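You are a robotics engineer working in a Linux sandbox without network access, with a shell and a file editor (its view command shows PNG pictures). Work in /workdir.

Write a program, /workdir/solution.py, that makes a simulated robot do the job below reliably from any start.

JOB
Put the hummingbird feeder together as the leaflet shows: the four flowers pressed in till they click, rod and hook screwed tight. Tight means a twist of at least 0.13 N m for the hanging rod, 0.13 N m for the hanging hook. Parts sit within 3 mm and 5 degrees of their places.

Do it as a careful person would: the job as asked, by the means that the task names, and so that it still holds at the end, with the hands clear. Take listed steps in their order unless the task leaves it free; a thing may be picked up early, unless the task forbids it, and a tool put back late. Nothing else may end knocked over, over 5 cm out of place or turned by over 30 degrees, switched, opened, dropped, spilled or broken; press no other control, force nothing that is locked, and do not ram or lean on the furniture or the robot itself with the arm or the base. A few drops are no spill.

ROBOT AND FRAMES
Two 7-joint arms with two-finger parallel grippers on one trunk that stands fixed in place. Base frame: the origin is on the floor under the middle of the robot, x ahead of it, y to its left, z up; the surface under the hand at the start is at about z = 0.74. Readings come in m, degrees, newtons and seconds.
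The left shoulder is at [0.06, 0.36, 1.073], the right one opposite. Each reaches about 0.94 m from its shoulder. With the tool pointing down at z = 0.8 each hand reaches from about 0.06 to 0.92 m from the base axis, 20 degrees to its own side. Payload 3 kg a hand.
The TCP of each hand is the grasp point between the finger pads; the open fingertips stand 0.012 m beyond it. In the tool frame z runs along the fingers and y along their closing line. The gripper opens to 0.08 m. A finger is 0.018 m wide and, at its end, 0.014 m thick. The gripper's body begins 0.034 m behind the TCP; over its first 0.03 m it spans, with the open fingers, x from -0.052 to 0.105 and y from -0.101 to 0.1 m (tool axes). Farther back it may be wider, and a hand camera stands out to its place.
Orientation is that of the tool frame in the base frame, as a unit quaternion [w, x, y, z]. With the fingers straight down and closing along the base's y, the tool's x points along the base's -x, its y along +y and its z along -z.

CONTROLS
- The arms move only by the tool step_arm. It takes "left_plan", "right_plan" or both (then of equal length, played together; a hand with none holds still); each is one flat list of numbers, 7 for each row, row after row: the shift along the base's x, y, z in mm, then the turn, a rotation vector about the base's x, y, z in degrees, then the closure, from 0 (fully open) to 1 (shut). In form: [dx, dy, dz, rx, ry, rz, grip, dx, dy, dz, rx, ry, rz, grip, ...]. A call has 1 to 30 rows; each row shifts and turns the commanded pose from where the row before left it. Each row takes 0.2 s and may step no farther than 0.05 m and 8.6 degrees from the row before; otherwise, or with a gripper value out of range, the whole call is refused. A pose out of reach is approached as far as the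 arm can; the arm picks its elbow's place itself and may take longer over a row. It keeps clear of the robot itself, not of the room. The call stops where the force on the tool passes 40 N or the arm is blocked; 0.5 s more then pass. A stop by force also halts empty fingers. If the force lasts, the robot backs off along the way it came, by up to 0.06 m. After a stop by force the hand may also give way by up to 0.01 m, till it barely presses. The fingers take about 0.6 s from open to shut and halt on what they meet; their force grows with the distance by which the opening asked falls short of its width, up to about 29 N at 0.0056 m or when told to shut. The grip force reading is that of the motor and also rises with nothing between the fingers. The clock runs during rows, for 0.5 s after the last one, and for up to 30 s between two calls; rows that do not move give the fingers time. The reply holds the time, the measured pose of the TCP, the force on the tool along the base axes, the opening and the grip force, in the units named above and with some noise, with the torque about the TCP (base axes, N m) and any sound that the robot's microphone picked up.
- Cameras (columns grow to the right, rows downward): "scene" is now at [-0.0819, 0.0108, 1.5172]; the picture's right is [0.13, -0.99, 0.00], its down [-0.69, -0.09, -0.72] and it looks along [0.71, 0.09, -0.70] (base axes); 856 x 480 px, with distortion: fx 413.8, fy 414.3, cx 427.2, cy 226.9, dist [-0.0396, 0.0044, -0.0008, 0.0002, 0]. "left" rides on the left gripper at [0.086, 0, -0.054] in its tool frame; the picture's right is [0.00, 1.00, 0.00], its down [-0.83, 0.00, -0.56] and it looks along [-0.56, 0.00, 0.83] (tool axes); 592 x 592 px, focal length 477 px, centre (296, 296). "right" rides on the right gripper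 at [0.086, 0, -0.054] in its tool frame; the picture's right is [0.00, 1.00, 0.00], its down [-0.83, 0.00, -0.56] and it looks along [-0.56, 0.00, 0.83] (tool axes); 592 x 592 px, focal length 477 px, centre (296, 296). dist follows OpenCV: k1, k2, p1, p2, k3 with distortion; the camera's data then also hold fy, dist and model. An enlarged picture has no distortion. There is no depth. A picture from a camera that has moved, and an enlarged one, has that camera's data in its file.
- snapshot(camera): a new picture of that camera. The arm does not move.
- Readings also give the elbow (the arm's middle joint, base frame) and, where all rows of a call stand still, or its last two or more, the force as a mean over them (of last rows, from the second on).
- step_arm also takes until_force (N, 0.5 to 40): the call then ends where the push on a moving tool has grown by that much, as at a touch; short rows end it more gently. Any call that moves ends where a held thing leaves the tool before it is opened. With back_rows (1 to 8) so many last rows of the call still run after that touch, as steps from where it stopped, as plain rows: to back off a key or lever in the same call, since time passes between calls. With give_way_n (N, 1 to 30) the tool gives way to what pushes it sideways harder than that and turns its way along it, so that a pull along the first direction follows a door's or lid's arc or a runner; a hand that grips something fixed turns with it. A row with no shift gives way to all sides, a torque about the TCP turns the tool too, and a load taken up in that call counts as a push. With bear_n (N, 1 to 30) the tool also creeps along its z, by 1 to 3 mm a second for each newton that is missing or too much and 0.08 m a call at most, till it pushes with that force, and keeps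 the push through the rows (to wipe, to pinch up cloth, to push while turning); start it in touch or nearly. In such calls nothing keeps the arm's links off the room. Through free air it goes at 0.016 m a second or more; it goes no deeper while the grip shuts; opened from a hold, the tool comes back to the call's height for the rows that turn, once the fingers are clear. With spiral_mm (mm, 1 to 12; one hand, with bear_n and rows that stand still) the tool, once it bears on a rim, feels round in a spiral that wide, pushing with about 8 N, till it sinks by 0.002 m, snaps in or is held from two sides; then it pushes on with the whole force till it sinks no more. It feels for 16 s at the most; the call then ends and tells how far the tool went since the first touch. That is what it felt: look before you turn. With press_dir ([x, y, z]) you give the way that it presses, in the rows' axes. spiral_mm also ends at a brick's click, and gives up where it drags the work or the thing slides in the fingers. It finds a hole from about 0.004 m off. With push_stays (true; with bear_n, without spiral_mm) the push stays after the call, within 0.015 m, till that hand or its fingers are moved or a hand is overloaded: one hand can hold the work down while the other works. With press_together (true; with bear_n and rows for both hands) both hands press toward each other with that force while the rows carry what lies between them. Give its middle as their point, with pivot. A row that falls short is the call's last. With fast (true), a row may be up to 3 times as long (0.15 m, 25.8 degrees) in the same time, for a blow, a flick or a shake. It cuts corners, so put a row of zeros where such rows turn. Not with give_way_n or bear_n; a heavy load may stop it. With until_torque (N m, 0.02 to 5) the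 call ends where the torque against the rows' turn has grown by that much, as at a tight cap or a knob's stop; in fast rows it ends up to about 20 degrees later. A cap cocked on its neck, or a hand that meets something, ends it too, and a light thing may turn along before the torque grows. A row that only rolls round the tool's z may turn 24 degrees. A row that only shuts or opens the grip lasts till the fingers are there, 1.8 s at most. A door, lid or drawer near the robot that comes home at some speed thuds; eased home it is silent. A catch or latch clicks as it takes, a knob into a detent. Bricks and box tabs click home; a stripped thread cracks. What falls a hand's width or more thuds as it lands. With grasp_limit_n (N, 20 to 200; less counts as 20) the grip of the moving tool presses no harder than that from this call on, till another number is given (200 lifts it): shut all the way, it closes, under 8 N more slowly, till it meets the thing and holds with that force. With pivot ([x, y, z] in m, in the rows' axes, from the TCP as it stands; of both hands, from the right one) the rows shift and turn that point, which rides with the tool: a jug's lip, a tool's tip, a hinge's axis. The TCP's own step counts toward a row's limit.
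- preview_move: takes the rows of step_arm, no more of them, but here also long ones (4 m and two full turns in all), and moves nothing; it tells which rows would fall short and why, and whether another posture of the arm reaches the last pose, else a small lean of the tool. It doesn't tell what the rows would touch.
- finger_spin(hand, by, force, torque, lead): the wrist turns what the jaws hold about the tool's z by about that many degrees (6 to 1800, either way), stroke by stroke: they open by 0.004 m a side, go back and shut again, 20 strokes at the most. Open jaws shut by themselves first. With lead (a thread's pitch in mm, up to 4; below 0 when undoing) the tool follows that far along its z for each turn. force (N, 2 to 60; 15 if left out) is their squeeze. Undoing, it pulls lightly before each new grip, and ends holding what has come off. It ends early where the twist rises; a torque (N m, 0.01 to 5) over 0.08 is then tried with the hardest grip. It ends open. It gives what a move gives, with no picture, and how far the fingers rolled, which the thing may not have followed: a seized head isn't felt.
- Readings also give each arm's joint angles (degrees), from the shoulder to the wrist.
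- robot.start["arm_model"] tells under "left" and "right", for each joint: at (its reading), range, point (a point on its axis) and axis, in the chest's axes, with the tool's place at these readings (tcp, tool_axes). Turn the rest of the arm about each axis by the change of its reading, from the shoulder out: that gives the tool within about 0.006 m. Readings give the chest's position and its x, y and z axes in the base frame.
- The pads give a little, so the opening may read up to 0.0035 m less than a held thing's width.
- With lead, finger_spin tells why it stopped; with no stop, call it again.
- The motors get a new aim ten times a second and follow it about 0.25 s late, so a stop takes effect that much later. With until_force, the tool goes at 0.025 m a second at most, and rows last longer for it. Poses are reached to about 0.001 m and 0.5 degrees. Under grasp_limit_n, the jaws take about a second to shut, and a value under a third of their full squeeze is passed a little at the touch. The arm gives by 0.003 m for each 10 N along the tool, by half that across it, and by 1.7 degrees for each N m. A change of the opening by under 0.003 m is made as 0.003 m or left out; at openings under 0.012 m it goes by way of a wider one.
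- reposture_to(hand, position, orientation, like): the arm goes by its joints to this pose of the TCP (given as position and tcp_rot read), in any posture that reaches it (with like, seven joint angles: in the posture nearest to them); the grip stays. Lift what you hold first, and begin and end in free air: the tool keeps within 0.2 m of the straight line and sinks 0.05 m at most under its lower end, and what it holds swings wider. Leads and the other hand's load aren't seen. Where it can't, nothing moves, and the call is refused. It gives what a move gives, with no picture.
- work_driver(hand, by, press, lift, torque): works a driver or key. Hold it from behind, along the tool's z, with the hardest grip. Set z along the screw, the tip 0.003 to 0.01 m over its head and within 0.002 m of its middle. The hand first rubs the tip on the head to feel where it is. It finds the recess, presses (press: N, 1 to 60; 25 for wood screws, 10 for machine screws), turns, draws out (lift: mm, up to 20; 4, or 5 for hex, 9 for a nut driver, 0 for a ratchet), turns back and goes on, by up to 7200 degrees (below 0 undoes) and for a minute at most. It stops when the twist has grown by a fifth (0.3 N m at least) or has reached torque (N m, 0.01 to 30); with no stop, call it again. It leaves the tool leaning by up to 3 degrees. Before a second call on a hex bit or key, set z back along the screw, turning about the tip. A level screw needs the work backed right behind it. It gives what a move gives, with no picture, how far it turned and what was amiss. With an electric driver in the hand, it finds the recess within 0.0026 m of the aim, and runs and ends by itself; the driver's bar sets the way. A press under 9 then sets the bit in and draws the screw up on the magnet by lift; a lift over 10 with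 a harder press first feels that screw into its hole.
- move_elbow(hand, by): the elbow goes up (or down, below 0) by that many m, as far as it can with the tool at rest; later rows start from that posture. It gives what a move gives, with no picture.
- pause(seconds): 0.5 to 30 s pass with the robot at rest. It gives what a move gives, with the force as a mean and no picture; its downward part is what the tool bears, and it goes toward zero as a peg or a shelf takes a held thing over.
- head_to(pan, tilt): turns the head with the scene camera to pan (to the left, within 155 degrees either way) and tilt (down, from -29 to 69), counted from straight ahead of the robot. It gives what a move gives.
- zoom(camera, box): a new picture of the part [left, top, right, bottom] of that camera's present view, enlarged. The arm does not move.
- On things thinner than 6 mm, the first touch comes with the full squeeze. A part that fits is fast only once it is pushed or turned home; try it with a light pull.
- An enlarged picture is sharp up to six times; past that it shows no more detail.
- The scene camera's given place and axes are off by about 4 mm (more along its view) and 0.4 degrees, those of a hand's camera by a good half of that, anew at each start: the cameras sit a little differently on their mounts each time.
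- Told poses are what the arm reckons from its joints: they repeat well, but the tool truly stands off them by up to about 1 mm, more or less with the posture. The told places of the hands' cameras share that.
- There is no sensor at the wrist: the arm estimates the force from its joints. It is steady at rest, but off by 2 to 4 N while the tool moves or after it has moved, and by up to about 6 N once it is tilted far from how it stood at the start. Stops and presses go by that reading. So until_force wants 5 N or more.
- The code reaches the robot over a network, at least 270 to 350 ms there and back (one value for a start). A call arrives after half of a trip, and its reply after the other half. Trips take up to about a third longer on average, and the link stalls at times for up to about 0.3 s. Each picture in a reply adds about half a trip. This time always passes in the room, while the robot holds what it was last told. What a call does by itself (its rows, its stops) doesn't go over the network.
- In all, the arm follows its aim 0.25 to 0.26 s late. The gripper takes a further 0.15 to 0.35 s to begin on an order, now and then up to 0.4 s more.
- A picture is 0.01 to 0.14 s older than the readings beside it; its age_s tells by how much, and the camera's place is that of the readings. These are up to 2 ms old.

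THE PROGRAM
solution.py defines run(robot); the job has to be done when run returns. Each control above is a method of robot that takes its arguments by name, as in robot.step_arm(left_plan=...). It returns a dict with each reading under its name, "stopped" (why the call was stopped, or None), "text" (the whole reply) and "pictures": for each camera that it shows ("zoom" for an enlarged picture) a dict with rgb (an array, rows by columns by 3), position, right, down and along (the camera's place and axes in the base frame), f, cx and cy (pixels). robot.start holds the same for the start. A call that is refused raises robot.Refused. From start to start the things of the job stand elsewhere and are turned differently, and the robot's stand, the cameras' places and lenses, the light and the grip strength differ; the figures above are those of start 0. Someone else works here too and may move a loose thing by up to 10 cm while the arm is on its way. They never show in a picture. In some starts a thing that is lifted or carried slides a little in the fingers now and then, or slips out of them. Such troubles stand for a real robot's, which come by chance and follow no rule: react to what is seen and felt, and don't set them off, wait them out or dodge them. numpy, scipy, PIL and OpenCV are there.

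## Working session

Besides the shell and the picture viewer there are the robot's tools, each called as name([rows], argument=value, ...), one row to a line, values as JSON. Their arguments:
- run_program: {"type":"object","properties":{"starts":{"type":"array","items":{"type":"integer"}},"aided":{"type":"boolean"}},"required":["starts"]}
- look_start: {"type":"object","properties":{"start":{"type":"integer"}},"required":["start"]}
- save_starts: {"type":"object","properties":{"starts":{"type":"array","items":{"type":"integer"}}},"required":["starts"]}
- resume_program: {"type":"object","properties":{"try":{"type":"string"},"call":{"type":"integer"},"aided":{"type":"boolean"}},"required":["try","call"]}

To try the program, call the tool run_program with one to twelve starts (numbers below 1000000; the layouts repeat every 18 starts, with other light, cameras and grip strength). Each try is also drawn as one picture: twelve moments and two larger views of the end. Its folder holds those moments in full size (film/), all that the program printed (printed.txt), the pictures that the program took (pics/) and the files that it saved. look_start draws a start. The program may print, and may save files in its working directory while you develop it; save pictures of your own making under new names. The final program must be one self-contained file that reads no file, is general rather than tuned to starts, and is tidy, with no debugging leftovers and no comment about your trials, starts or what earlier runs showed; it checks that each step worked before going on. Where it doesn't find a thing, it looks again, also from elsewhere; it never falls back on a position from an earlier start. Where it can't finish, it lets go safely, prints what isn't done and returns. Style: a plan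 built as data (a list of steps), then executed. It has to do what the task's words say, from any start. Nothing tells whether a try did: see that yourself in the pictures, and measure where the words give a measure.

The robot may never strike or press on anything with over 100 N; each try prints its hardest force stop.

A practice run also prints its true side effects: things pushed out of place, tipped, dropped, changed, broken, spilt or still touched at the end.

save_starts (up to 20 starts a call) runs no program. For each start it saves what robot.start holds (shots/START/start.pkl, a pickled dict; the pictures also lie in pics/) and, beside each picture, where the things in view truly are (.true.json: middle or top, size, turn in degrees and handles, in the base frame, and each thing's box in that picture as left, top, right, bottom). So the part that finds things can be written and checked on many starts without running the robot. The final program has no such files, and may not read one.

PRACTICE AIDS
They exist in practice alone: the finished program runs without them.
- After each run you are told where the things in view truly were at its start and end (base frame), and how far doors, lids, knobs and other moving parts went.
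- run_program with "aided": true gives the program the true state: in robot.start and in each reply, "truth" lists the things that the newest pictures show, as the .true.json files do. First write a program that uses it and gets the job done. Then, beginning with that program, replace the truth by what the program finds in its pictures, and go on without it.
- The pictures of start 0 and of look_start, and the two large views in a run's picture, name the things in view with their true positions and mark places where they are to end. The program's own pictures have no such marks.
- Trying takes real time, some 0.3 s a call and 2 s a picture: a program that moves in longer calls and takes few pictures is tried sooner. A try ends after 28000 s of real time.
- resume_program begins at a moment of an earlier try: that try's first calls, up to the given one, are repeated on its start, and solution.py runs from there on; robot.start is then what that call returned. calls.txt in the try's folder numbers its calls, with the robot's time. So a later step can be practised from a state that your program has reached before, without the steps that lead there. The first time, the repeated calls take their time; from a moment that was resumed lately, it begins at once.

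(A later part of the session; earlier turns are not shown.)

```bash
cd /workdir; cat runs/048_start40/log.txt | cut -c1-220 | head -150
```

```text
[ 160  261.5] ===== 5 press in flower 4
[ 160  261.5]  pickup  -> None
[ 160  261.5] ## press in flower 4: no flower is in sight and within reach
[ 160  261.5] recover 
[ 160  261.5] survey 
[ 163  268.4]   travel left -> [475.3, 223.1, 1114.6] t0 az130 q[13, -21, 5, 134, 2, 67, -33]
[ 164  271.7]   travel right -> [474.7, -84.4, 1114.8] t0 az-130 q[23, -10, 10, 124, 2, 66, -18]
[ 166  271.7]  overlook  -> (array([0.604 , 0.0694]), [True, True])
[ 166  271.7]  find_feeder  -> (True, '[577.6, 24.3, 769.9] t0.0 h104')
[ 168  271.7]  add board -> [733.9, -134.9, 740.0] t0.0 h-90
[ 172  271.7]  add flower -> [649.2, -22.3, 742.3] t41.3 h96
[ 174  271.7]  add moat -> [860.1, -62.6, 740.1] t0.2 h88
[ 175  282.9]   travel right -> [601.4, -251.5, 1115.2] t0 az-130 q[12, -1, -1, 113, 0, 68, -39]
[ 176  285.0]   travel left -> [602.0, 53.3, 1115.0] t0 az130 q[23, 12, 7, 97, -2, 72, -20]
[ 178  285.0]  overlook  -> (array([ 0.73, -0.1 ]), [True, True])
[ 180  285.0]  add rod -> [767.0, -135.2, 748.0] t0.1 h13
[ 182  285.0]  add hook -> [805.0, -223.1, 759.6] t93.3 h-78
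[ 182  285.0]  pickup  -> None
[ 182  285.0] ## press in flower 4: no flower is in sight and within reach
[ 182  285.0] recover 
[ 182  285.0] make_room 
[ 185  297.5]  travel right -> [612.3, 71.3, 845.7] t10 az-166 q[33, 48, 6, 79, -1, 63, 23]
[ 189  304.7]  take cover -> 29.4
[ 192  312.5] survey 
[ 194  316.5]   travel right -> [470.9, -3.4, 1114.9] t0 az-130 q[28, -2, 13, 115, 0, 67, -9]
[ 195  319.0]   travel left -> [471.5, 304.2, 1115.0] t0 az130 q[6, -25, 2, 138, 1, 67, -43]
[ 197  319.0]  overlook  -> (array([0.6   , 0.1502]), [True, True])
[ 197  319.0]  find_feeder  -> (True, '[533.1, 104.1, 769.9] t0.0 h104')
[ 201  319.0]  add flower -> [647.9, -22.1, 742.3] t40.8 h168
[ 206  328.6]   travel right -> [492.0, -73.8, 1114.8] t0 az-130 q[24, -7, 9, 120, 1, 67, -17]
[ 207  329.8]   travel left -> [491.8, 234.3, 1114.4] t0 az130 q[12, -19, 4, 132, 1, 66, -35]
[ 209  329.8]  overlook  -> (array([0.62, 0.08]), [True, True])
[ 209  329.8]  add board -> [734.3, -133.8, 740.0] t0.0 h-90
[ 215  329.8]  add moat -> [860.6, -62.0, 740.1] t0.2 h-124
[ 216  338.9]   travel right -> [645.1, -417.8, 1114.8] t0 az-100 q[-5, 5, 0, 105, 0, 69, -86]
[ 217  341.2]   travel left -> [507.2, -119.5, 1114.4] t0 az150 q[37, 18, 12, 88, -4, 74, 19]
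[ 219  341.2]  overlook  -> (array([ 0.68, -0.22]), [True, True])
[ 221  341.2]  add rod -> [767.8, -134.8, 748.0] t0.1 h-13
[ 223  341.2]  add hook -> [805.2, -222.8, 759.7] t93.6 h-78
[ 223  341.2]  pickup  -> left mount hold0 cost 1.9 [647.9, -22.1, 742.3] t40.8 h168
[ 225  350.2]  travel left -> [631.1, -14.5, 816.6] t1 az150 q[30, 42, 4, 96, -6, 42, 7]
[ 226  350.2]  sight left flower v1s5 0.95 moved(tool) [0.6, 0.9, -0.5] 2.0deg [647.8, -21.3, 742.9] t42.0 h169
[ 230  357.5]  take flower -> 14.5
[ 232  360.1]  sight left flower v1s1 0.91 moved(tool) [-0.9, 0.2, 1.2] 0.8deg [647.7, -21.4, 791.0] t41.2 h169
[ 235  366.7]  travel left -> [586.1, 191.8, 822.7] t39 az105 q[28, 36, -1, 105, -30, 70, -31]
[ 235  366.7]  lookout left -> cost 16.8
[ 235  366.7]  travel right -> [645.0, -416.7, 1114.9] t0 az-100 q[-5, 5, 0, 106, 0, 69, -86]
[ 237  366.7]  compare flower 0.78 0.82 part [585.7, 195.3, 794.8] t3.7 h119 by [-0.1, 1.4, 2.7] base [560.7, 149.6, 767.9] t0.1 h-31 by [1.0, 0.8, -0.1]
[ 241  371.2]  compare flower 0.79 0.77 part [586.7, 195.0, 794.4] t1.3 h119 by [-0.3, 0.0, 0.3] base [560.5, 149.8, 768.0] t0.1 h-31 by [-0.2, 0.2, -0.0]
[ 245  378.8]    ~ step_arm left {'until_force': 6} heard: snap | stopped in row 2 (left hand): force F [1.0, -1.1, 0.7] at [587.8, 192.1, 799.6]
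[ 245  378.8] insert  -> load [587.2, 194.2, 771.8] t0.2 h119 seat [586.9, 194.6, 769.9] t0.0 h119
[ 246  380.6]   ~ step_arm left {'until_force': 18} stopped in row 5 (left hand): force F [0.8, -1.8, 1.9] at [588.2, 191.8, 799.4]
[ 248  383.7] ===== 6 make sure that every flower has clicked
[ 248  383.7] pickup  -> right mount hold0 cost 1.3 [605.2, 123.4, 769.9] t0.0 h-15
[ 251  393.8] travel right -> [613.0, 119.1, 846.6] t10 az150 q[35, 50, 6, 75, 6, 59, 66]
[ 252  393.8] sight right flower v1s5 0.95 moved(tool) [1.0, -1.3, 1.0] 0.3deg [603.5, 122.9, 769.1] t0.3 h-16
[ 256  401.1] take flower -> 14.5
[ 257  403.3]   ~ step_arm right {'until_force': 18} stopped in row 7 (right hand): force F [-0.1, -0.9, -0.6] at [604.2, 124.0, 796.8]
[ 258  405.8]   ~ step_arm right {'until_force': 26} stopped in row 8 (right hand): force F [-0.3, -2.1, 1.6] at [604.5, 124.2, 796.7]
[ 259  409.0] leave right flower
[ 262  413.0]  sight right flower v1s5 0.95 moved(tool) [-1.7, 0.2, 0.7] 0.3deg [606.6, 122.8, 768.9] t0.3 h-16
[ 262  413.0] pickup  -> right mount hold0 cost 1.1 [517.1, 175.6, 769.9] t0.0 h-31
[ 265  421.5] travel right -> [513.1, 183.1, 846.2] t10 az-62 q[46, 46, 7, 83, -17, 56, -56]
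[ 266  421.5] sight right flower v1s5 0.99 moved(tool) [0.7, -0.4, 0.6] 0.2deg [517.9, 175.1, 769.4] t0.2 h-33
[ 270  428.8] take flower -> 14.7
[ 271  430.9]   ~ step_arm right {'until_force': 18} stopped in row 6 (right hand): force F [1.3, -0.4, 0.6] at [517.3, 176.1, 797.1]
[ 272  433.3]   ~ step_arm right {'until_force': 26} stopped in row 8 (right hand): force F [1.1, -0.7, 1.1] at [517.8, 176.3, 797.3]
[ 273  436.4]   ~ step_arm right {'until_force': 35} stopped in row 12 (right hand): force F [0.6, -0.1, 1.3] at [518.8, 177.1, 795.3]
[ 273  436.4] leave right flower
[ 276  439.4]  sight right flower v1s5 1.00 moved(tool) [0.6, -1.7, 0.5] 0.1deg [518.9, 175.8, 769.5] t0.1 h-33
[ 276  439.4] pickup  -> right mount hold0 cost 1.2 [537.3, 104.6, 769.9] t0.0 h104
[ 279  446.2] travel right -> [541.5, 111.9, 847.4] t10 az-121 q[40, 43, 7, 87, -8, 60, -10]
[ 280  446.2] sight right flower v1s5 1.00 moved(tool) [-0.1, 0.3, 0.3] 0.2deg [537.0, 104.8, 769.6] t0.2 h103
[ 284  453.7] take flower -> 14.5
[ 285  455.8]   ~ step_arm right {'until_force': 18} stopped in row 6 (right hand): force F [0.2, 0.2, -0.4] at [538.1, 106.5, 797.9]
[ 286  458.2]   ~ step_arm right {'until_force': 26} stopped in row 8 (right hand): force F [0.1, 0.8, -0.2] at [538.3, 106.3, 797.7]
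[ 287  461.3]   ~ step_arm right {'until_force': 35} stopped in row 12 (right hand): force F [1.0, 1.0, 1.9] at [539.4, 107.2, 795.1]
[ 287  461.3] leave right flower
[ 290  464.1]  sight right flower v1s5 0.99 moved(tool) [-2.0, -0.4, 0.0] 0.1deg [538.7, 106.1, 769.5] t0.1 h103
[ 290  464.1] pickup  -> right mount hold0 cost 1.4 [591.5, 195.7, 769.9] t0.0 h119
[ 293  470.4] travel right -> [590.8, 195.4, 846.5] t0 az-121 q[42, 57, 6, 64, -6, 60, -10]
[ 294  470.4] sight right flower v1s5 1.00 moved(tool) [0.2, 0.5, 0.9] 0.1deg [591.0, 195.7, 769.0] t0.1 h119
[ 297  476.2] take flower -> 14.7
[ 298  478.5]   ~ step_arm right {'until_force': 18} stopped in row 7 (right hand): force F [1.6, -1.4, 0.7] at [591.6, 196.0, 795.6]
[ 299  481.4]   ~ step_arm right {'until_force': 26} stopped in row 10 (right hand): force F [1.2, -1.7, 1.4] at [593.1, 198.3, 795.3]
[ 300  484.6] leave right flower
[ 303  488.2]  sight right flower v1s5 0.99 moved(tool) [-8.7, -0.4, 1.1] 0.2deg [596.4, 203.0, 768.9] t0.2 h119
[ 303  488.2] ## make sure that every flower has clicked: the flower does not sit in its place
[ 303  488.2] recover 
[ 303  488.2] survey 
[ 305  493.5]   travel right -> [471.3, -2.8, 1115.1] t0 az-130 q[33, -2, 8, 115, 0, 68, -9]
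[ 307  497.9]   travel left -> [471.2, 305.3, 1114.8] t0 az130 q[6, -25, 2, 138, 1, 67, -43]
[ 309  497.9]  overlook  -> (array([0.6   , 0.1509]), [True, True])
[ 309  497.9]  find_feeder  -> (True, '[543.8, 112.8, 769.9] t0.0 h103')
[ 311  497.9]  add flower -> [595.3, 202.1, 771.5] t0.6 h-1
[ 314  505.9]   travel right -> [601.8, -252.6, 1115.2] t0 az-130 q[18, -1, -7, 113, 0, 68, -39]
[ 315  508.1]   travel left -> [601.5, 53.4, 1114.3] t0 az130 q[22, 12, 8, 97, -2, 72, -20]
[ 317  508.1]  overlook  -> (array([ 0.73, -0.1 ]), [True, True])
[ 317  508.1]  add board -> [733.3, -135.3, 740.0] t0.0 h-90
[ 319  508.1]  add rod -> [766.8, -135.9, 748.0] t0.1 h-1
[ 321  508.1]  add hook -> [804.9, -223.7, 759.6] t93.3 h-78
[ 323  508.1]  add moat -> [858.5, -61.7, 740.1] t0.2 h0
[ 323  508.1] pickup  -> right mount hold0 cost 1.5 [595.3, 202.1, 771.5] t0.6 h-1
[ 326  523.8] travel right -> [594.1, 202.0, 847.5] t1 az-151 q[45, 58, 3, 62, -3, 60, 19]
[ 327  523.8] sight right flower v1s5 0.98 moved(tool) [-1.0, 0.5, 2.8] 0.4deg [595.9, 203.0, 768.7] t0.2 h-1
[ 331  531.0] take flower -> 14.7
[ 332  533.3]   ~ step_arm right {'until_force': 18} stopped in row 7 (right hand): force F [0.3, -0.2, 0.1] at [596.7, 203.6, 794.2]
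[ 333  536.1]   ~ step_arm right {'until_force': 26} stopped in row 10 (right hand): force F [-0.2, -1.4, 0.8] at [597.9, 205.0, 794.1]
[ 334  539.3] leave right flower
[ 337  543.3]  sight right flower v1s5 0.98 moved(tool) [-6.8, 2.3, 1.0] 0.2deg [601.6, 207.6, 769.0] t0.2 h-1
[ 337  543.3] ## make sure that every flower has clicked: the flower does not sit in its place
[ 337  543.3] recover 
[ 337  543.3] survey 
[ 339  548.4]   travel right -> [471.8, 4.4, 1115.1] t0 az-130 q[33, -1, 8, 113, 0, 68, -8]
[ 340  550.9]   travel left -> [472.0, 312.1, 1115.2] t0 az130 q[5, -25, 2, 138, 1, 67, -44]
[ 342  550.9]  overlook  -> (array([0.6   , 0.1575]), [True, True])
[ 342  550.9]  find_feeder  -> (True, '[547.6, 118.6, 769.9] t0.0 h102')
[ 344  550.9]  add flower -> [600.7, 207.1, 770.8] t0.6 h-1
[ 347  558.4]   travel right -> [491.1, -71.9, 1115.1] t0 az-130 q[29, -7, 5, 120, 1, 67, -17]
[ 348  559.6]   travel left -> [492.1, 233.5, 1115.0] t0 az130 q[12, -19, 4, 132, 1, 67, -34]
[ 350  559.6]  overlook  -> (array([0.62, 0.08]), [True, True])
[ 350  559.6]  add board -> [734.6, -133.6, 740.0] t0.0 h-90
[ 356  559.6]  add moat -> [859.9, -61.4, 740.1] t0.2 h3
[ 357  569.4]   travel right -> [645.3, -416.8, 1115.1] t0 az-100 q[-4, 5, -2, 105, 0, 70, -86]
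[ 358  571.7]   travel left -> [506.5, -119.8, 1114.4] t0 az150 q[37, 18, 12, 88, -4, 74, 19]
[ 360  571.7]  overlook  -> (array([ 0.68, -0.22]), [True, True])
[ 362  571.7]  add rod -> [767.4, -136.0, 748.0] t0.1 h-16
[ 364  571.7]  add hook -> [804.7, -223.8, 759.7] t93.6 h-78
[ 364  571.7] pickup  -> left mount hold0 cost 1.6 [600.7, 207.1, 770.8] t0.6 h-1
[ 366  581.9] travel left -> [616.5, 211.1, 847.1] t19 az-166 q[9, 32, 4, 107, 8, 60, 22]
[ 367  581.9] sight left flower v1s5 0.97 moved(tool) [-1.3, 1.0, -0.3] 0.7deg [601.6, 208.4, 770.7] t0.1 h-1
[ 371  589.9] take flower -> 14.3
[ 372  591.7]   ~ step_arm left {'until_force': 18} stopped in row 5 (left hand): force F [-0.4, -1.3, 1.7] at [602.5, 207.9, 799.5]
[ 373  593.9]   ~ step_arm left {'until_force': 26} stopped in row 7 (left hand): force F [1.3, -1.5, 1.4] at [603.2, 207.7, 799.6]
[ 374  596.5]   ~ step_arm left {'until_force': 35} stopped in row 9 (left hand): force F [-1.1, -0.3, 5.0] at [605.0, 208.7, 799.4]
[ 374  596.5] leave left flower
[ 377  600.0]  sight left flower v1s5 0.95 moved(tool) [-1.7, 0.6, -1.8] 0.1deg [604.0, 208.3, 771.0] t0.1 h-1
[ 377  600.0] pickup  -> right mount hold0 cost 1.4 [621.1, 136.8, 769.9] t0.0 h-17
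[ 380  611.3] travel right -> [621.0, 137.4, 845.8] t0 az148 q[40, 52, 2, 73, -2, 55, 74]
[ 381  611.3] sight right flower v1s5 0.95 moved(tool) [0.5, 1.1, 1.6] 0.3deg [621.2, 137.9, 768.3] t0.3 h-16
[ 385  618.4] take flower -> 14.5
[ 386  620.5]   ~ step_arm right {'until_force': 18} stopped in row 7 (right hand): force F [0.1, -0.7, -0.2] at [621.8, 138.3, 794.5]
[ 387  623.1]   ~ step_arm right {'until_force': 26} stopped in row 9 (right hand): force F [-0.3, -1.8, 1.8] at [622.1, 138.3, 794.3]
[ 388  626.2]   ~ step_arm right {'until_force': 35} stopped in row 11 (right hand): force F [-1.9, -2.1, 4.2] at [623.5, 138.9, 793.9]
[ 388  626.2] leave right flower
[ 391  629.7]  sight right flower v1s5 0.95 moved(tool) [-1.0, 2.1, 1.0] 0.3deg [623.1, 138.0, 768.9] t0.3 h-16
[ 391  629.7] pickup  -> right mount hold0 cost 1.2 [534.5, 192.4, 769.9] t0.0 h-34
[ 394  638.4] travel right -> [530.7, 200.1, 847.1] t10 az-64 q[47, 51, 6, 74, -16, 61, -56]
[ 395  638.4] sight right flower v1s5 1.00 moved(tool) [1.4, 0.7, 0.6] 0.2deg [534.5, 190.8, 769.5] t0.2 h-33
[ 399  645.7] take flower -> 14.7
```

```bash
cd /workdir; cat dev/p8_builder.py | sed -n 1,330p
```

```text
# ---------------------------------------------------------------- doing the work

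SWEEPS = [((0.73, 0.28), (130, -130)), ((0.73, -0.1), (130, -130)), ((0.62, 0.08), (130, -130)),
          ((0.68, -0.22), (150, -100)), ((0.74, 0.1), (115, -155)), ((0.64, -0.08), (115, -155)), ((0.66, 0.32), (115, -155))]
HELD = (2, 2, 2, 10, 10, 10)
HOVER = 0.014
LOOSE = 0.045
PITCH = 0.001
GENTLE = 0.002
HOME = 2.2
POKES = [0 * X, 0 * X, *around(X * 1.2 * MM, 5), *around(X * 2.2 * MM, 7)]
# Pushes on a screw (N). The feeder's friction on the table holds about 0.012 N m of twist for each newton.
LIGHT, FIRM, HARD = 7, 16, 23


class Builder:
    """The skills of the two hands."""

    def __init__(self, robot):
        self.link = Link(robot)
        self.hands = [Hand(self.link, name) for name in HANDS]
        self.scene = Scene(near_edge(robot.start["pictures"]["scene"]))
        self.planner = Planner(self.scene, self.hands)
        self.other = self.planner.other

    # ------------------------------------------------------------ getting about

    def go(self, hand, goal, posture, ample):
        """Takes a hand to a pose in free air, if there is a way with that much room; tells whether there was."""
        q, room = hand.arm.postures(goal) if posture is None else hand.arm.solve(goal, posture)
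        if room[0] < 0:
            raise Trouble(f"a pose is out of the {hand.name} hand's reach")
        if norm(np.r_[difference(hand.pose, goal)] / np.repeat([2 * MM, 1], 3)) < 1:
            return True
        route = self.planner.route(hand, goal, q[0], ample)
        if not route:
            return False
        (start, end), postures = route
        if norm(place(start) - place(hand.pose)) > 3 * MM:
            hand.move(start, pace=0.035)
        try:
            hand.repose(end, postures[1])
        except Refusal:
            for between in np.linspace(*postures, 4)[1:]:
                hand.repose(hand.arm.forward(between)[0][0], between)
        if norm(place(goal) - place(end)) > 3 * MM and hand.move(goal)["stopped"]:
            raise Trouble(f"the {hand.name} hand met something on its way")
        return True

    def travel(self, hand, goal, posture=None, yielding=True):
        """Takes a hand to a pose in free air; where there is no way, the other arm (if `yielding`) or this one is parked first."""
        other = self.other(hand) if yielding else None
        for parked, ample in ((None, AMPLE), (other, AMPLE), (hand, AMPLE), (other, SCANT), (hand, SCANT)):
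            if parked:
                self.go(parked, self.parking(parked), None, ample)
            if self.go(hand, goal, posture, ample):
                return
        raise Trouble(f"there is no free way for the {hand.name} arm")

    def parking(self, hand):
        return pose([0.42, hand.side * 0.55, 1.02], DOWN)

    def park(self, hand, yielding=True):
        self.travel(hand, self.parking(hand), yielding=yielding)

    def withdraw(self, hand, opening):
        hand.jaws(opening)
        hand.move(backed(hand.pose, APPROACH))

    # ------------------------------------------------------------ finding things

    def overlook(self, centre, azimuths):
        """Two pictures of the table round a centre, from two sides."""
        pairs = sorted(zip(self.hands, azimuths), key=lambda pair: pair[0].side * (place(pair[0].pose)[1] - centre[1]))
        for first, (hand, azimuth) in zip((True, False), pairs):
            if not hand.load:
                hand.jaws(WIDE)
            self.travel(hand, pose(centre + turn(UP, azimuth) @ [0.2, 0, 0.375], tool(azimuth)), yielding=first)
        for hand in self.hands:
            if not hand.calibrated and not hand.load:
                hand.calibrate()
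            if hand.balance is None:
                hand.balance_colours()
        return [hand.look() for hand in self.hands]

    def sweeps(self, feeder_first, skipped=0):
        """Centres and azimuths from which to overlook the table; the first ones may be left till last."""
        scene = self.scene
        skipped += bool(scene.mounted(COVER))
        sweeps = SWEEPS[skipped:] + SWEEPS[:skipped]
        if feeder_first and scene.feeder:
            sweeps = [(np.maximum(place(scene.feeder[0].pose)[:2], (0.6, -1)), (130, -130)), *sweeps]
        return [(np.array([*centre, TABLE]), azimuths) for centre, azimuths in sweeps]

    def survey(self, step, feeder_first=True, skipped=0):
        """Finds the feeder, the board and all loose parts anew, from further places till none is missing."""
        scene, feeder_found = self.scene, False
        scene.unseen, scene.board, scene.loose = scene.besides(*scene.feeder), None, []
        for centre, azimuths in self.sweeps(feeder_first, skipped):
            try:
                views = self.overlook(centre, azimuths)
            except Trouble:
                continue
            feeder_found = feeder_found or self.find_feeder(views, centre)
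            if feeder_found and feeder_first:
                self.find_on_seats(step)
            for shape in {DISH, COVER, BOARD}.intersection(scene.missing()):
                found = scene.find_cover(views, centre) if shape is COVER else scene.find_big(shape, views, centre)
                if found is not None and abs(place(found)[1] - centre[1]) < 0.24:
                    scene.add(Thing(shape, found))
            if scene.board or centre[1] < 0.2:
                self.find_small(views, centre)
            scene.note_bare(views)
            if not scene.missing():
                break
        scene.unseen = []

    def close_ups(self, point, radius, colour):
        return [hand.look(point, radius).among(self.scene.things, colour, point) for hand in self.hands]

    def find_on_seats(self, step):
        """Looks whether the step's part already stands on one of its seats."""
        shape = step.shape
        for seat in self.seats(step):
            if shape in self.scene.missing() and all(norm(place(seat) - place(t.pose)) > 0.01 for t in self.scene.loose):
                views = self.close_ups(carry(seat, shape.middle), shape.radius + 0.02, shape.colour)
                starts = [seat @ pose(UP * lift * MM, turn(UP, spin)) for lift in (0, 5) for spin in range(0, shape.repeat or 1, 20)]
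                found = best_fit(shape, starts, views, (3, 3, 4, 3, 3, 20))
                if found.score > 0.55 and in_view(shape, found):
                    self.scene.add(Thing(shape, found.pose))

    def find_small(self, views, centre):
        """Looks closely at every lump of a missing part's colour."""
        scene = self.scene
        for colour in ("yellow", "red"):
            tried = []
            while shapes := {shape for shape in scene.missing() if shape.colour == colour and shape is not COVER}:
                middles = [(lump.min(0) + lump.max(0)) / 2 for lump in lumps(colour, views, centre, scene.things)]
                point = next((p for p in middles if all(norm(p - q) > 0.015 for q in tried)), None)
                if point is None:
                    break
                tried.append(point)
                thing = recognise(shapes, self.close_ups(point, max(shape.radius for shape in shapes) + 0.025, colour), point)
                if thing and scene.credible(thing):
                    scene.add(thing)

    def find_feeder(self, views, centre, load=None):
        """Takes up the feeder's place and turn from pictures in which it may have moved; tells whether it showed."""
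        scene = self.scene
        if not scene.feeder:
            return False
        base = (scene.mounted(COVER) or scene.feeder)[0]
        found = scene.find_big(base.shape, views, centre, place(base.pose)[2])
        if found is None:
            return False
        scene.shift_feeder(base, pose(place(found), axes(base.pose)))
        if base.shape is COVER:
            scene.turn_feeder(views, 180, load)
        return True

    def glimpse(self, hand, thing):
        """A close picture of a thing from the hand's own camera."""
        view = hand.look(thing.middle, thing.shape.radius + 0.012)
        view.screens += self.other(hand).screens()
        return view.among(self.scene.besides(thing), thing.shape.colour, thing.middle)

    def locate(self, thing, views, starts, doubt, slack=0.05):
        """Brings a thing's pose up to date from close pictures."""
        found = best_fit(thing.shape, starts, views, doubt, slack=slack)
        if found.score < SURE:
            raise Trouble(f"the {thing.shape.name} is not where it should be")
        thing.pose = found.pose

    def sight(self, hand, thing, doubt):
        self.locate(thing, [self.glimpse(hand, thing)], hand.nudged(thing.pose), doubt)

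    def sight_load(self, hand):
        """Finds how the load sits in the fingers, in which it may have slid or swung."""
        load, views = hand.load, [self.glimpse(hand, hand.load)]
        unmoved = fit(load.shape, load.pose, views, HELD, slack=0.05).score > 0.7
        self.locate(load, views, [load.pose] if unmoved else hand.slips(), HELD)
        hand.seat = inverse(hand.pose) @ load.pose

    def compare(self, hand, part, base):
        """Fits a part and the base that it goes on in pictures of both hands; returns their fits."""
        watcher, scene = self.other(hand), self.scene
        views = [hand.look(), watcher.look(carry(part.pose, UP * 5 * MM), max(part.shape.radius, 0.05) + 0.01)]
        views[1].screens += hand.screens()
        things, doubts = (part, base), ((3, 3, 3, 8, 8, 8), (4, 4, 1, 0.3, 0.3, 4))
        for reaches in ((6, 5, 4, 3, 2), (2, 1.5, 1, 0.7, 0.7)):
            sets = [[view.among([t for t in {*scene.things, part} if t is not thing], thing.shape.colour, part.middle)
                     for view in views] for thing in things]
            fits = fit_together([t.shape for t in things], [t.pose for t in things], sets, doubts, reaches, (0.05, 2.5))
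            if reaches[0] > 2:
                part.pose, views = fits[0].pose, fits[0].views
                scene.shift_feeder(base, fits[1].pose)
                if base.shape is COVER:
                    scene.turn_feeder(views, 45, part)
        return fits

    # ------------------------------------------------------------ taking and passing parts

    def close_in(self, hand, thing, hold, grip):
        """Goes from the approach pose onto a thing and shuts the jaws."""
        goal = thing.pose @ grip
        hand.settle(backed(goal, 0.03))
        hand.move(goal, until_force=7)
        if norm(place(goal) - place(hand.pose)) > 3 * MM:
            hand.move(goal, until_force=7)
        try:
            if norm(place(goal) - place(hand.pose)) > 3 * MM:
                raise Trouble(f"the {hand.name} hand met something short of the {thing.shape.name}")
            hand.take(thing, hold, grip)
        except Trouble:
            self.planner.misses[hold] += 1
            raise

    def grasp(self, things, step):
        """Takes hold of one of the things where it lies; returns how."""
        way = self.planner.pickup(things, self.seats(step))
        if way is None:
            raise NoRoom(f"no {step.shape.name} is in sight and within reach")
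        way.hand.jaws(way.hold.opening)
        self.travel(way.hand, backed(way.thing.pose @ way.grip, APPROACH), way.posture)
        self.sight(way.hand, way.thing, (3, 3, 2, 3, 3, 3))
        self.close_in(way.hand, way.thing, way.hold, way.grip)
        self.scene.loose.remove(way.thing)
        return way

    def fetch(self, step):
        """Gets a loose part of the step's shape into a hand that can mount it; returns that hand."""
        for _ in range(3):
            way = self.grasp([thing for thing in self.scene.loose if thing.shape is step.shape], step)
            way.hand.step(UP * 0.05, pace=0.008)
            if step.base:
                self.sight_load(way.hand)
            if way.use != "shift":
                return way.hand if way.use == "mount" else self.hand_over(way.hand)
            self.put_down(way.hand)
            self.survey(step, feeder_first=False)
        raise Trouble(f"the {step.shape.name} offers no grip by which to mount it")

    def hand_over(self, giver):
        taker, thing = self.other(giver), giver.load
        meeting = self.planner.meeting(giver, thing.shape, giver.hold, giver.seat)
        if meeting is None:
            raise Trouble(f"the hands cannot meet to pass the {thing.shape.name}")
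        self.travel(giver, meeting.giver.pose, meeting.giver.posture)
        taker.jaws(meeting.hold.opening)
        self.travel(taker, backed(meeting.taker.pose, APPROACH), meeting.taker.posture, yielding=False)
        seen, views = Thing(thing.shape, thing.pose), [self.glimpse(hand, thing) for hand in (taker, giver)]
        self.locate(seen, views, giver.slips() + taker.nudged(thing.pose), (3, 3, 3, 10, 10, 10), (0.05, 1.5))
        self.close_in(taker, seen, meeting.hold, meeting.grip)
        self.withdraw(giver, giver.hold.opening)
        return taker

    def put_down(self, hand):
        """Sets the load on a free spot of the table."""
        thing, best = hand.load, self.planner.resting(hand)
        if best is None:
            raise Trouble(f"there is no place to put the {thing.shape.name} down")
        self.travel(hand, shifted(best.pose, UP * 0.02), best.posture)
        hand.step(-UP * 0.021, pace=GENTLE, until_force=6)
        self.scene.loose.append(thing)
        self.withdraw(hand, hand.hold.opening)

    def make_room(self):
        """Slides the feeder by its topmost part to another free spot."""
        top = [part for part in self.scene.feeder if part.shape is not FLOWER][-1]
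        way = min((way for way in self.planner.pickups(top) if way.use == "mount"), key=lambda way: way.cost, default=None)
        if way is None:
            raise Trouble("the feeder offers no grip by which to move it")
        hand, start = way.hand, place(top.pose)
        hand.jaws(way.hold.opening)
        self.travel(hand, backed(top.pose @ way.grip, APPROACH), way.posture)
        self.close_in(hand, top, way.hold, way.grip)
        hand.load, gripped = None, place(hand.pose)
        hand.step((self.planner.workplace(start) - start) * (1, 1, 0), until_force=10)
        self.scene.shift_feeder(top, shifted(top.pose, place(hand.pose) - gripped))
        self.withdraw(hand, way.hold.opening)

    def recover(self):
        """Frees both hands, from whatever state they are in."""
        for hand in sorted(self.hands, key=lambda hand: hand.load is not None):
            if hand.load in self.scene.feeder or hand.load and all(h.load for h in self.hands):
                self.withdraw(hand, hand.hold.opening)
            elif hand.load:
                hand.step(UP * 0.04)
            elif box_gaps(hand.pose[None], hand.boxes(), np.vstack([self.scene.obstacles(), self.other(hand).shell()]))[0] < 0.02:
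                self.withdraw(hand, max(hand.opening + 8 * MM, 13 * MM))
        for hand in self.hands:
            if hand.load:
                self.put_down(hand)

    # ------------------------------------------------------------ mounting parts

    def seats(self, step):
        """The poses in which the step's part may end."""
        scene = self.scene
        if step.base is None:
            return pose([self.planner.workplace()])
        seats = scene.mounted(step.base)[0].pose @ pose(np.array(step.seats) * MM)
        return np.array([T for T in seats if all(norm(place(T) - place(t.pose)) > 0.01 for t in scene.mounted(FLOWER))])

    def bring(self, hand, step):
        """Carries the load to above a seat; returns that seat."""
        seats = self.seats(step)
        best = self.planner.delivery(hand, hand.load, hand.hold, hand.seat, seats)
        if best is None:
            raise NoRoom(f"the {hand.name} hand cannot bring the {step.shape.name} to its place")
        self.travel(hand, shifted(best.pose, UP * (step.rim * MM + HOVER)), best.posture)
        return seats[np.argmin(norm(place(seats) - place(hand.load.pose)))]

    def watch(self, hand, seat):
        """Sets the other hand where its camera sees the load and its seat."""
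        watcher, part = self.other(hand), hand.load
        points = np.vstack([carry(part.pose, part.shape.sparse[part.shape.sparse[:, 2] < 0.025]),
                            place(seat) + circle(0.02, 0.01, n=16)])
        best = self.planner.lookout(hand, points)
        if best is None:
            raise NoRoom(f"the {watcher.name} hand finds no place to watch from")
        watcher.jaws(WIDE)
        self.travel(watcher, best.pose, best.posture, yielding=False)

    def align(self, hand, base, offset):
        """Brings the load upright over its seat on the base; returns the seat as seen, or None if that isn't near."""
        for _ in range(4):
            held, found = self.compare(hand, hand.load, base)
            if held.score < SURE:
                self.sight_load(hand)
```

```bash
cd /workdir; cat dev/p8_builder.py | sed -n 330,604p
```

```text
                self.sight_load(hand)
                continue
            hand.seat, seat = inverse(hand.pose) @ held.pose, carry(found.pose, offset)
            if found.score < SURE * 0.75 or norm((seat - place(held.pose))[:2]) > 0.015:
                return None
            goal = pose([*seat[:2], place(held.pose)[2]], axes(upright(held.pose))) @ inverse(hand.seat)
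            shift, spin = difference(hand.pose, goal)
            if norm(shift) < 3 * MM and norm(spin) < 2.5:
                return seat
            hand.settle(goal)
        raise Trouble(f"the {hand.load.shape.name} does not line up with the {base.shape.name}")

    def regain_feeder(self, hand):
        """Looks for the feeder, with the load kept in the hand."""
        hand.step(UP * 0.04)
        for centre, azimuths in self.sweeps(feeder_first=True):
            if self.find_feeder(self.overlook(centre, azimuths), centre, hand.load):
                return
        raise Trouble("the feeder is not where it was")

    def seated(self, thing, step, height):
        """Whether a thing stands upright on one of the step's seats, at the most so many mm too high."""
        gaps = place(thing.pose) - place(self.seats(step))
        return (thing.shape is step.shape and angle(axis(thing.pose), UP) < 5
                and np.any((norm(gaps[:, :2]) < 6 * MM) & (gaps[:, 2] < height * MM)))

    def standing(self, step, height):
        """A loose part that already stands in one of the step's seats, at the most so many mm too high; or None."""
        return next((thing for thing in self.scene.loose if self.seated(thing, step, height)), None)

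    def insert(self, step):
        """Gets the part into its seat; returns the hand, which still holds it, and the part as it will be when home."""
        hand, base = self.fetch(step), self.scene.mounted(step.base)[0]
        offset = None
        for poke in POKES:
            if offset is None:
                seat = self.bring(hand, step)
                offset = place(inverse(base.pose) @ seat)
                self.watch(hand, seat)
            seat = self.align(hand, base, offset)
            if seat is None:
                self.regain_feeder(hand)
                offset = None
                continue
            above = pose(seat + poke + UP * (step.rim * MM + 3 * MM), axes(upright(hand.load.pose))) @ inverse(hand.seat)
            hand.move(shifted(above, UP * 2 * MM), until_force=10)
            if norm(place(above) - place(hand.pose)) > 5 * MM:
                raise Trouble(f"the {step.shape.name} met something above its place")
            hand.settle(above)
            if self.lower(hand, seat, step):
                return hand, self.homed(hand.load, step)
            hand.move(shifted(above, UP * (HOVER - 3 * MM)))
        raise Trouble(f"the {step.shape.name} does not go onto the {step.base.name}")

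    def lower(self, hand, seat, step):
        """Lowers the load into its seat, and stirs it free where it catches part of the way down; tells whether it got in."""
        for push in range(4):
            hand.step(-UP * (place(hand.load.pose)[2] - seat[2] + MM), until_force=6)
            height = (place(hand.load.pose)[2] - seat[2]) / MM
            if height < step.entered:
                return True
            if height < step.rim - 5:
                hand.stir()
            elif push:
                break
        return False

    def homed(self, thing, step):
        """The thing as it is when it is home in the nearest seat."""
        seats = place(self.seats(step))
        return Thing(thing.shape, pose(seats[np.argmin(norm(seats - place(thing.pose)))], axes(upright(thing.pose))))

    def leave(self, hand, part, step):
        """Lets go of a part and checks that it stays in its seat."""
        self.withdraw(hand, hand.hold.opening)
        seen = Thing(part.shape, part.pose)
        self.sight(hand, seen, (2, 2, 2, 3, 3, 8))
        if not self.seated(seen, step, HOME):
            raise Trouble(f"the {part.shape.name} does not sit in its place")
        part = self.homed(seen, step)
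        self.scene.feeder.append(part)
        self.scene.shift_feeder(part, pose(place(seen.pose), axes(part.pose)))

    def set_out(self, step):
        """Sets the dish where both hands can work on it."""
        hand = self.fetch(step)
        dish, seat = hand.load, self.bring(hand, step)
        hand.step(-UP * (place(dish.pose)[2] - TABLE + 2 * MM), pace=GENTLE, until_force=6)
        self.withdraw(hand, hand.hold.opening)
        dish.pose = seat
        self.sight(hand, dish, STANDING)
        self.scene.feeder.append(dish)

    def set_on(self, step):
        """Lays a part on its seat."""
        if thing := self.standing(step, HOME):
            self.scene.loose.remove(thing)
            self.scene.feeder.append(self.homed(thing, step))
        else:
            self.leave(*self.insert(step), step)

    def press_in(self, step):
        """Presses a part into its seat till it clicks; one that was in already stays silent under the hardest push."""
        clicks = self.link.clicks
        if thing := self.standing(step, step.entered + 2):
            hand, part = self.grasp([thing], step).hand, self.homed(thing, step)
        else:
            hand, part = self.insert(step)
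        for force in (18, 26, 35):
            hand.step(-UP * 0.02, pace=GENTLE, until_force=force)
            if self.link.clicks > clicks:
                self.scene.feeder.append(part)
                return self.withdraw(hand, hand.hold.opening)
        self.leave(hand, part, step)

    def press_again(self, step):
        """As long as there have been fewer clicks than seats, presses the parts once more, each in its turn."""
        for _ in step.seats:
            parts = self.scene.mounted(step.shape)
            if len(parts) == len(step.seats):
                if self.link.clicks >= len(parts):
                    return
                self.scene.loosen(parts[0])
            self.press_in(step)

    # ------------------------------------------------------------ screwing

    def screw_on(self, step):
        """Screws a part down till the whole feeder turns along with it, at last under a firm push against the table."""
        if thing := self.standing(step, step.entered + 2):
            self.scene.loose.remove(thing)
            self.scene.feeder.append(thing)
        if not self.scene.mounted(step.shape):
            self.start_thread(self.insert(step)[0])
        part = self.scene.mounted(step.shape)[0]
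        hand = self.come_over(part)
        for _ in range(30):
            spin = self.stroke(hand, part, 225 if hand.spare > 240 else 135, LIGHT)
            if abs(spin) > 8 and self.seated(part, step, 1.6) and abs(self.stroke(hand, part, 45, FIRM)) > 12:
                self.stroke(hand, part, 45, HARD)
                return self.withdraw(hand, LOOSE)
        raise Trouble(f"the {part.shape.name} does not get tight")

    def start_thread(self, hand):
        """Turns the part as far as the wrist goes, so that its thread takes before it is let go."""
        part = hand.load
        self.park(self.other(hand), False)
        hand.roll(-np.clip(hand.spare - 15, 5, 230), about=place(part.pose), bear_n=LIGHT, press_dir=[0, 0, -1])
        self.scene.feeder.append(part)
        self.withdraw(hand, LOOSE)

    def come_over(self, part):
        """Sets a hand round a part on the feeder, with open jaws and its wrist wound back."""
        poses = upright(part.pose) @ HOLDS[part.shape][0].grips
        found = [(option.cost + 3 * norm(place(hand.pose) - part.middle) + abs(hand.arm.spare(option.posture) - 80) / 50, hand, option)
                 for hand in self.hands for option in self.planner.options(hand, poses, np.zeros(len(poses)))]
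        if not found:
            raise NoRoom(f"the {part.shape.name} is out of reach")
        _, hand, best = min(found, key=lambda entry: entry[0])
        self.park(self.other(hand))
        hand.jaws(LOOSE)
        self.travel(hand, backed(best.pose, APPROACH), best.posture)
        self.sight_screw(hand, part)
        hand.move(shifted(self.screw_grip(hand, part), UP * 5 * MM), until_force=9)
        if norm(place(hand.pose) - place(self.screw_grip(hand, part))) > 0.02:
            raise Trouble(f"the {hand.name} hand met something short of the {part.shape.name}")
        self.rewind(hand, part)
        return hand

    def screw_grip(self, hand, part):
        """The upright grip on a part that is nearest to the hand's pose."""
        spin = wrapped(heading(axes(part.pose) @ X) - hand.azimuth, 180) if part.shape.repeat else 0
        return pose(carry(part.pose, place(HOLDS[part.shape][0].grips[0])), tool(hand.azimuth + spin))

    def sight_screw(self, hand, part, earlier=()):
        """Checks that a part stands on its thread; only with an earlier view does its height show. Returns the views."""
        views = [self.glimpse(hand, part), *earlier]
        starts = [T @ pose(R=turn(UP, spin)) for T in hand.nudged(part.pose) for spin in ((0, 20) if part.shape.repeat else (0,))]
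        try:
            self.locate(part, views, starts, (3, 3, 1 if earlier else 0.05, 1, 1, 10), 0.3 if earlier else 0.05)
        except Trouble:
            self.scene.loosen(part)
            raise
        part.pose = upright(part.pose)
        return views

    def rewind(self, hand, part):
        """Turns the open hand back by half a turn, with a look from either side; returns how far the feeder has turned."""
        scene, views = self.scene, self.sight_screw(hand, part)
        if hand.spare < 160:
            hand.roll(180, first=place(self.screw_grip(hand, part)) - place(hand.pose) + UP * 8 * MM)
            self.sight_screw(hand, part, views)
        seen, cover = part.pose, scene.mounted(COVER)[0]
        scene.shift_feeder(cover, pose(place(seen), axes(cover.pose)))
        spin = scene.turn_feeder([hand.look()], 45)
        part.pose = seen
        return spin

    def stroke(self, hand, part, degrees, push):
        """One turn of the part under a push; returns how far the feeder turned along."""
        lowest, hold = place(part.pose)[2] - PITCH * degrees / 360, HOLDS[part.shape][0]
        hand.move(self.screw_grip(hand, part))
        hand.take(part, hold, hold.grips[0])
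        if push == LIGHT:
            hand.roll(-degrees, bear_n=push)
        else:
            floor = place(hand.pose)[2] - 4 * MM
            for _ in range(3):
                hand.lean(push, floor)
                hand.rows([(0 * X, -UP * degrees / 12)] * 4 + [STILL])
            hand.rows([STILL] * 8, bear_n=3)
        hand.jaws(LOOSE)
        part.pose = raised(part.pose, lowest)
        return self.rewind(hand, part)


# ---------------------------------------------------------------- the plan

# seats: places on the base; rim: height over the seat at which the part first meets the base; entered: height at
# which it is surely in (all mm).
Step = namedtuple("Step", "text skill shape base seats rim entered", defaults=(None, None, 0, 0))
PLAN = [
    Step("set the dish out", Builder.set_out, DISH),
    Step("put the cover on the dish", Builder.set_on, COVER, DISH, [(0, 0, 28)], rim=22, entered=3),
    *(Step(f"press in flower {number}", Builder.press_in, FLOWER, COVER, PORTS, rim=8.6, entered=4)
      for number in (1, 2, 3, 4)),
    Step("make sure that every flower has clicked", Builder.press_again, FLOWER, COVER, PORTS, rim=8.6, entered=4),
    Step("screw the rod on", Builder.screw_on, ROD, COVER, [(0, 0, 24)], rim=12, entered=9),
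    Step("slip the ant moat onto the rod", Builder.set_on, MOAT, ROD, [(0, 0, 94)], rim=35, entered=3),
    Step("screw the hook on", Builder.screw_on, HOOK, ROD, [(0, 0, 119)], rim=10, entered=7.5),
]
ATTEMPTS = 7
# A picture that shows too little can also leave a fit with nothing to compute on.
SETBACKS = (Trouble, ValueError, IndexError)


def patiently(action):
    """Repeats an action that may be interrupted by further trouble."""
    for _ in range(3):
        try:
            return action()
        except SETBACKS as trouble:
            print(f"  {trouble}")


def carry_out(builder, step):
    """Tries a step, after any trouble with a fresh look; where there is still no room, the feeder is moved."""
    builder.planner.misses.clear()
    cramped = False
    for attempt in range(ATTEMPTS):
        try:
            if cramped and builder.scene.feeder:
                builder.make_room()
            if attempt or not builder.scene.things:
                builder.survey(step, skipped=max(attempt - 1, 0))
            step.skill(builder, step)
            return True
        except SETBACKS as trouble:
            print(f"{step.text}: {trouble}")
            cramped = attempt > 0 and isinstance(trouble, NoRoom)
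            patiently(builder.recover)
    return False


def run(robot):
    builder = Builder(robot)
    for hand in builder.hands:
        hand.calibrate()
    for number, step in enumerate(PLAN):
        if not carry_out(builder, step):
            print("Not done:", "; ".join(later.text for later in PLAN[number:]))
            break
        print("Done:", step.text)
    for hand in builder.hands:
        patiently(lambda: builder.park(hand))
```

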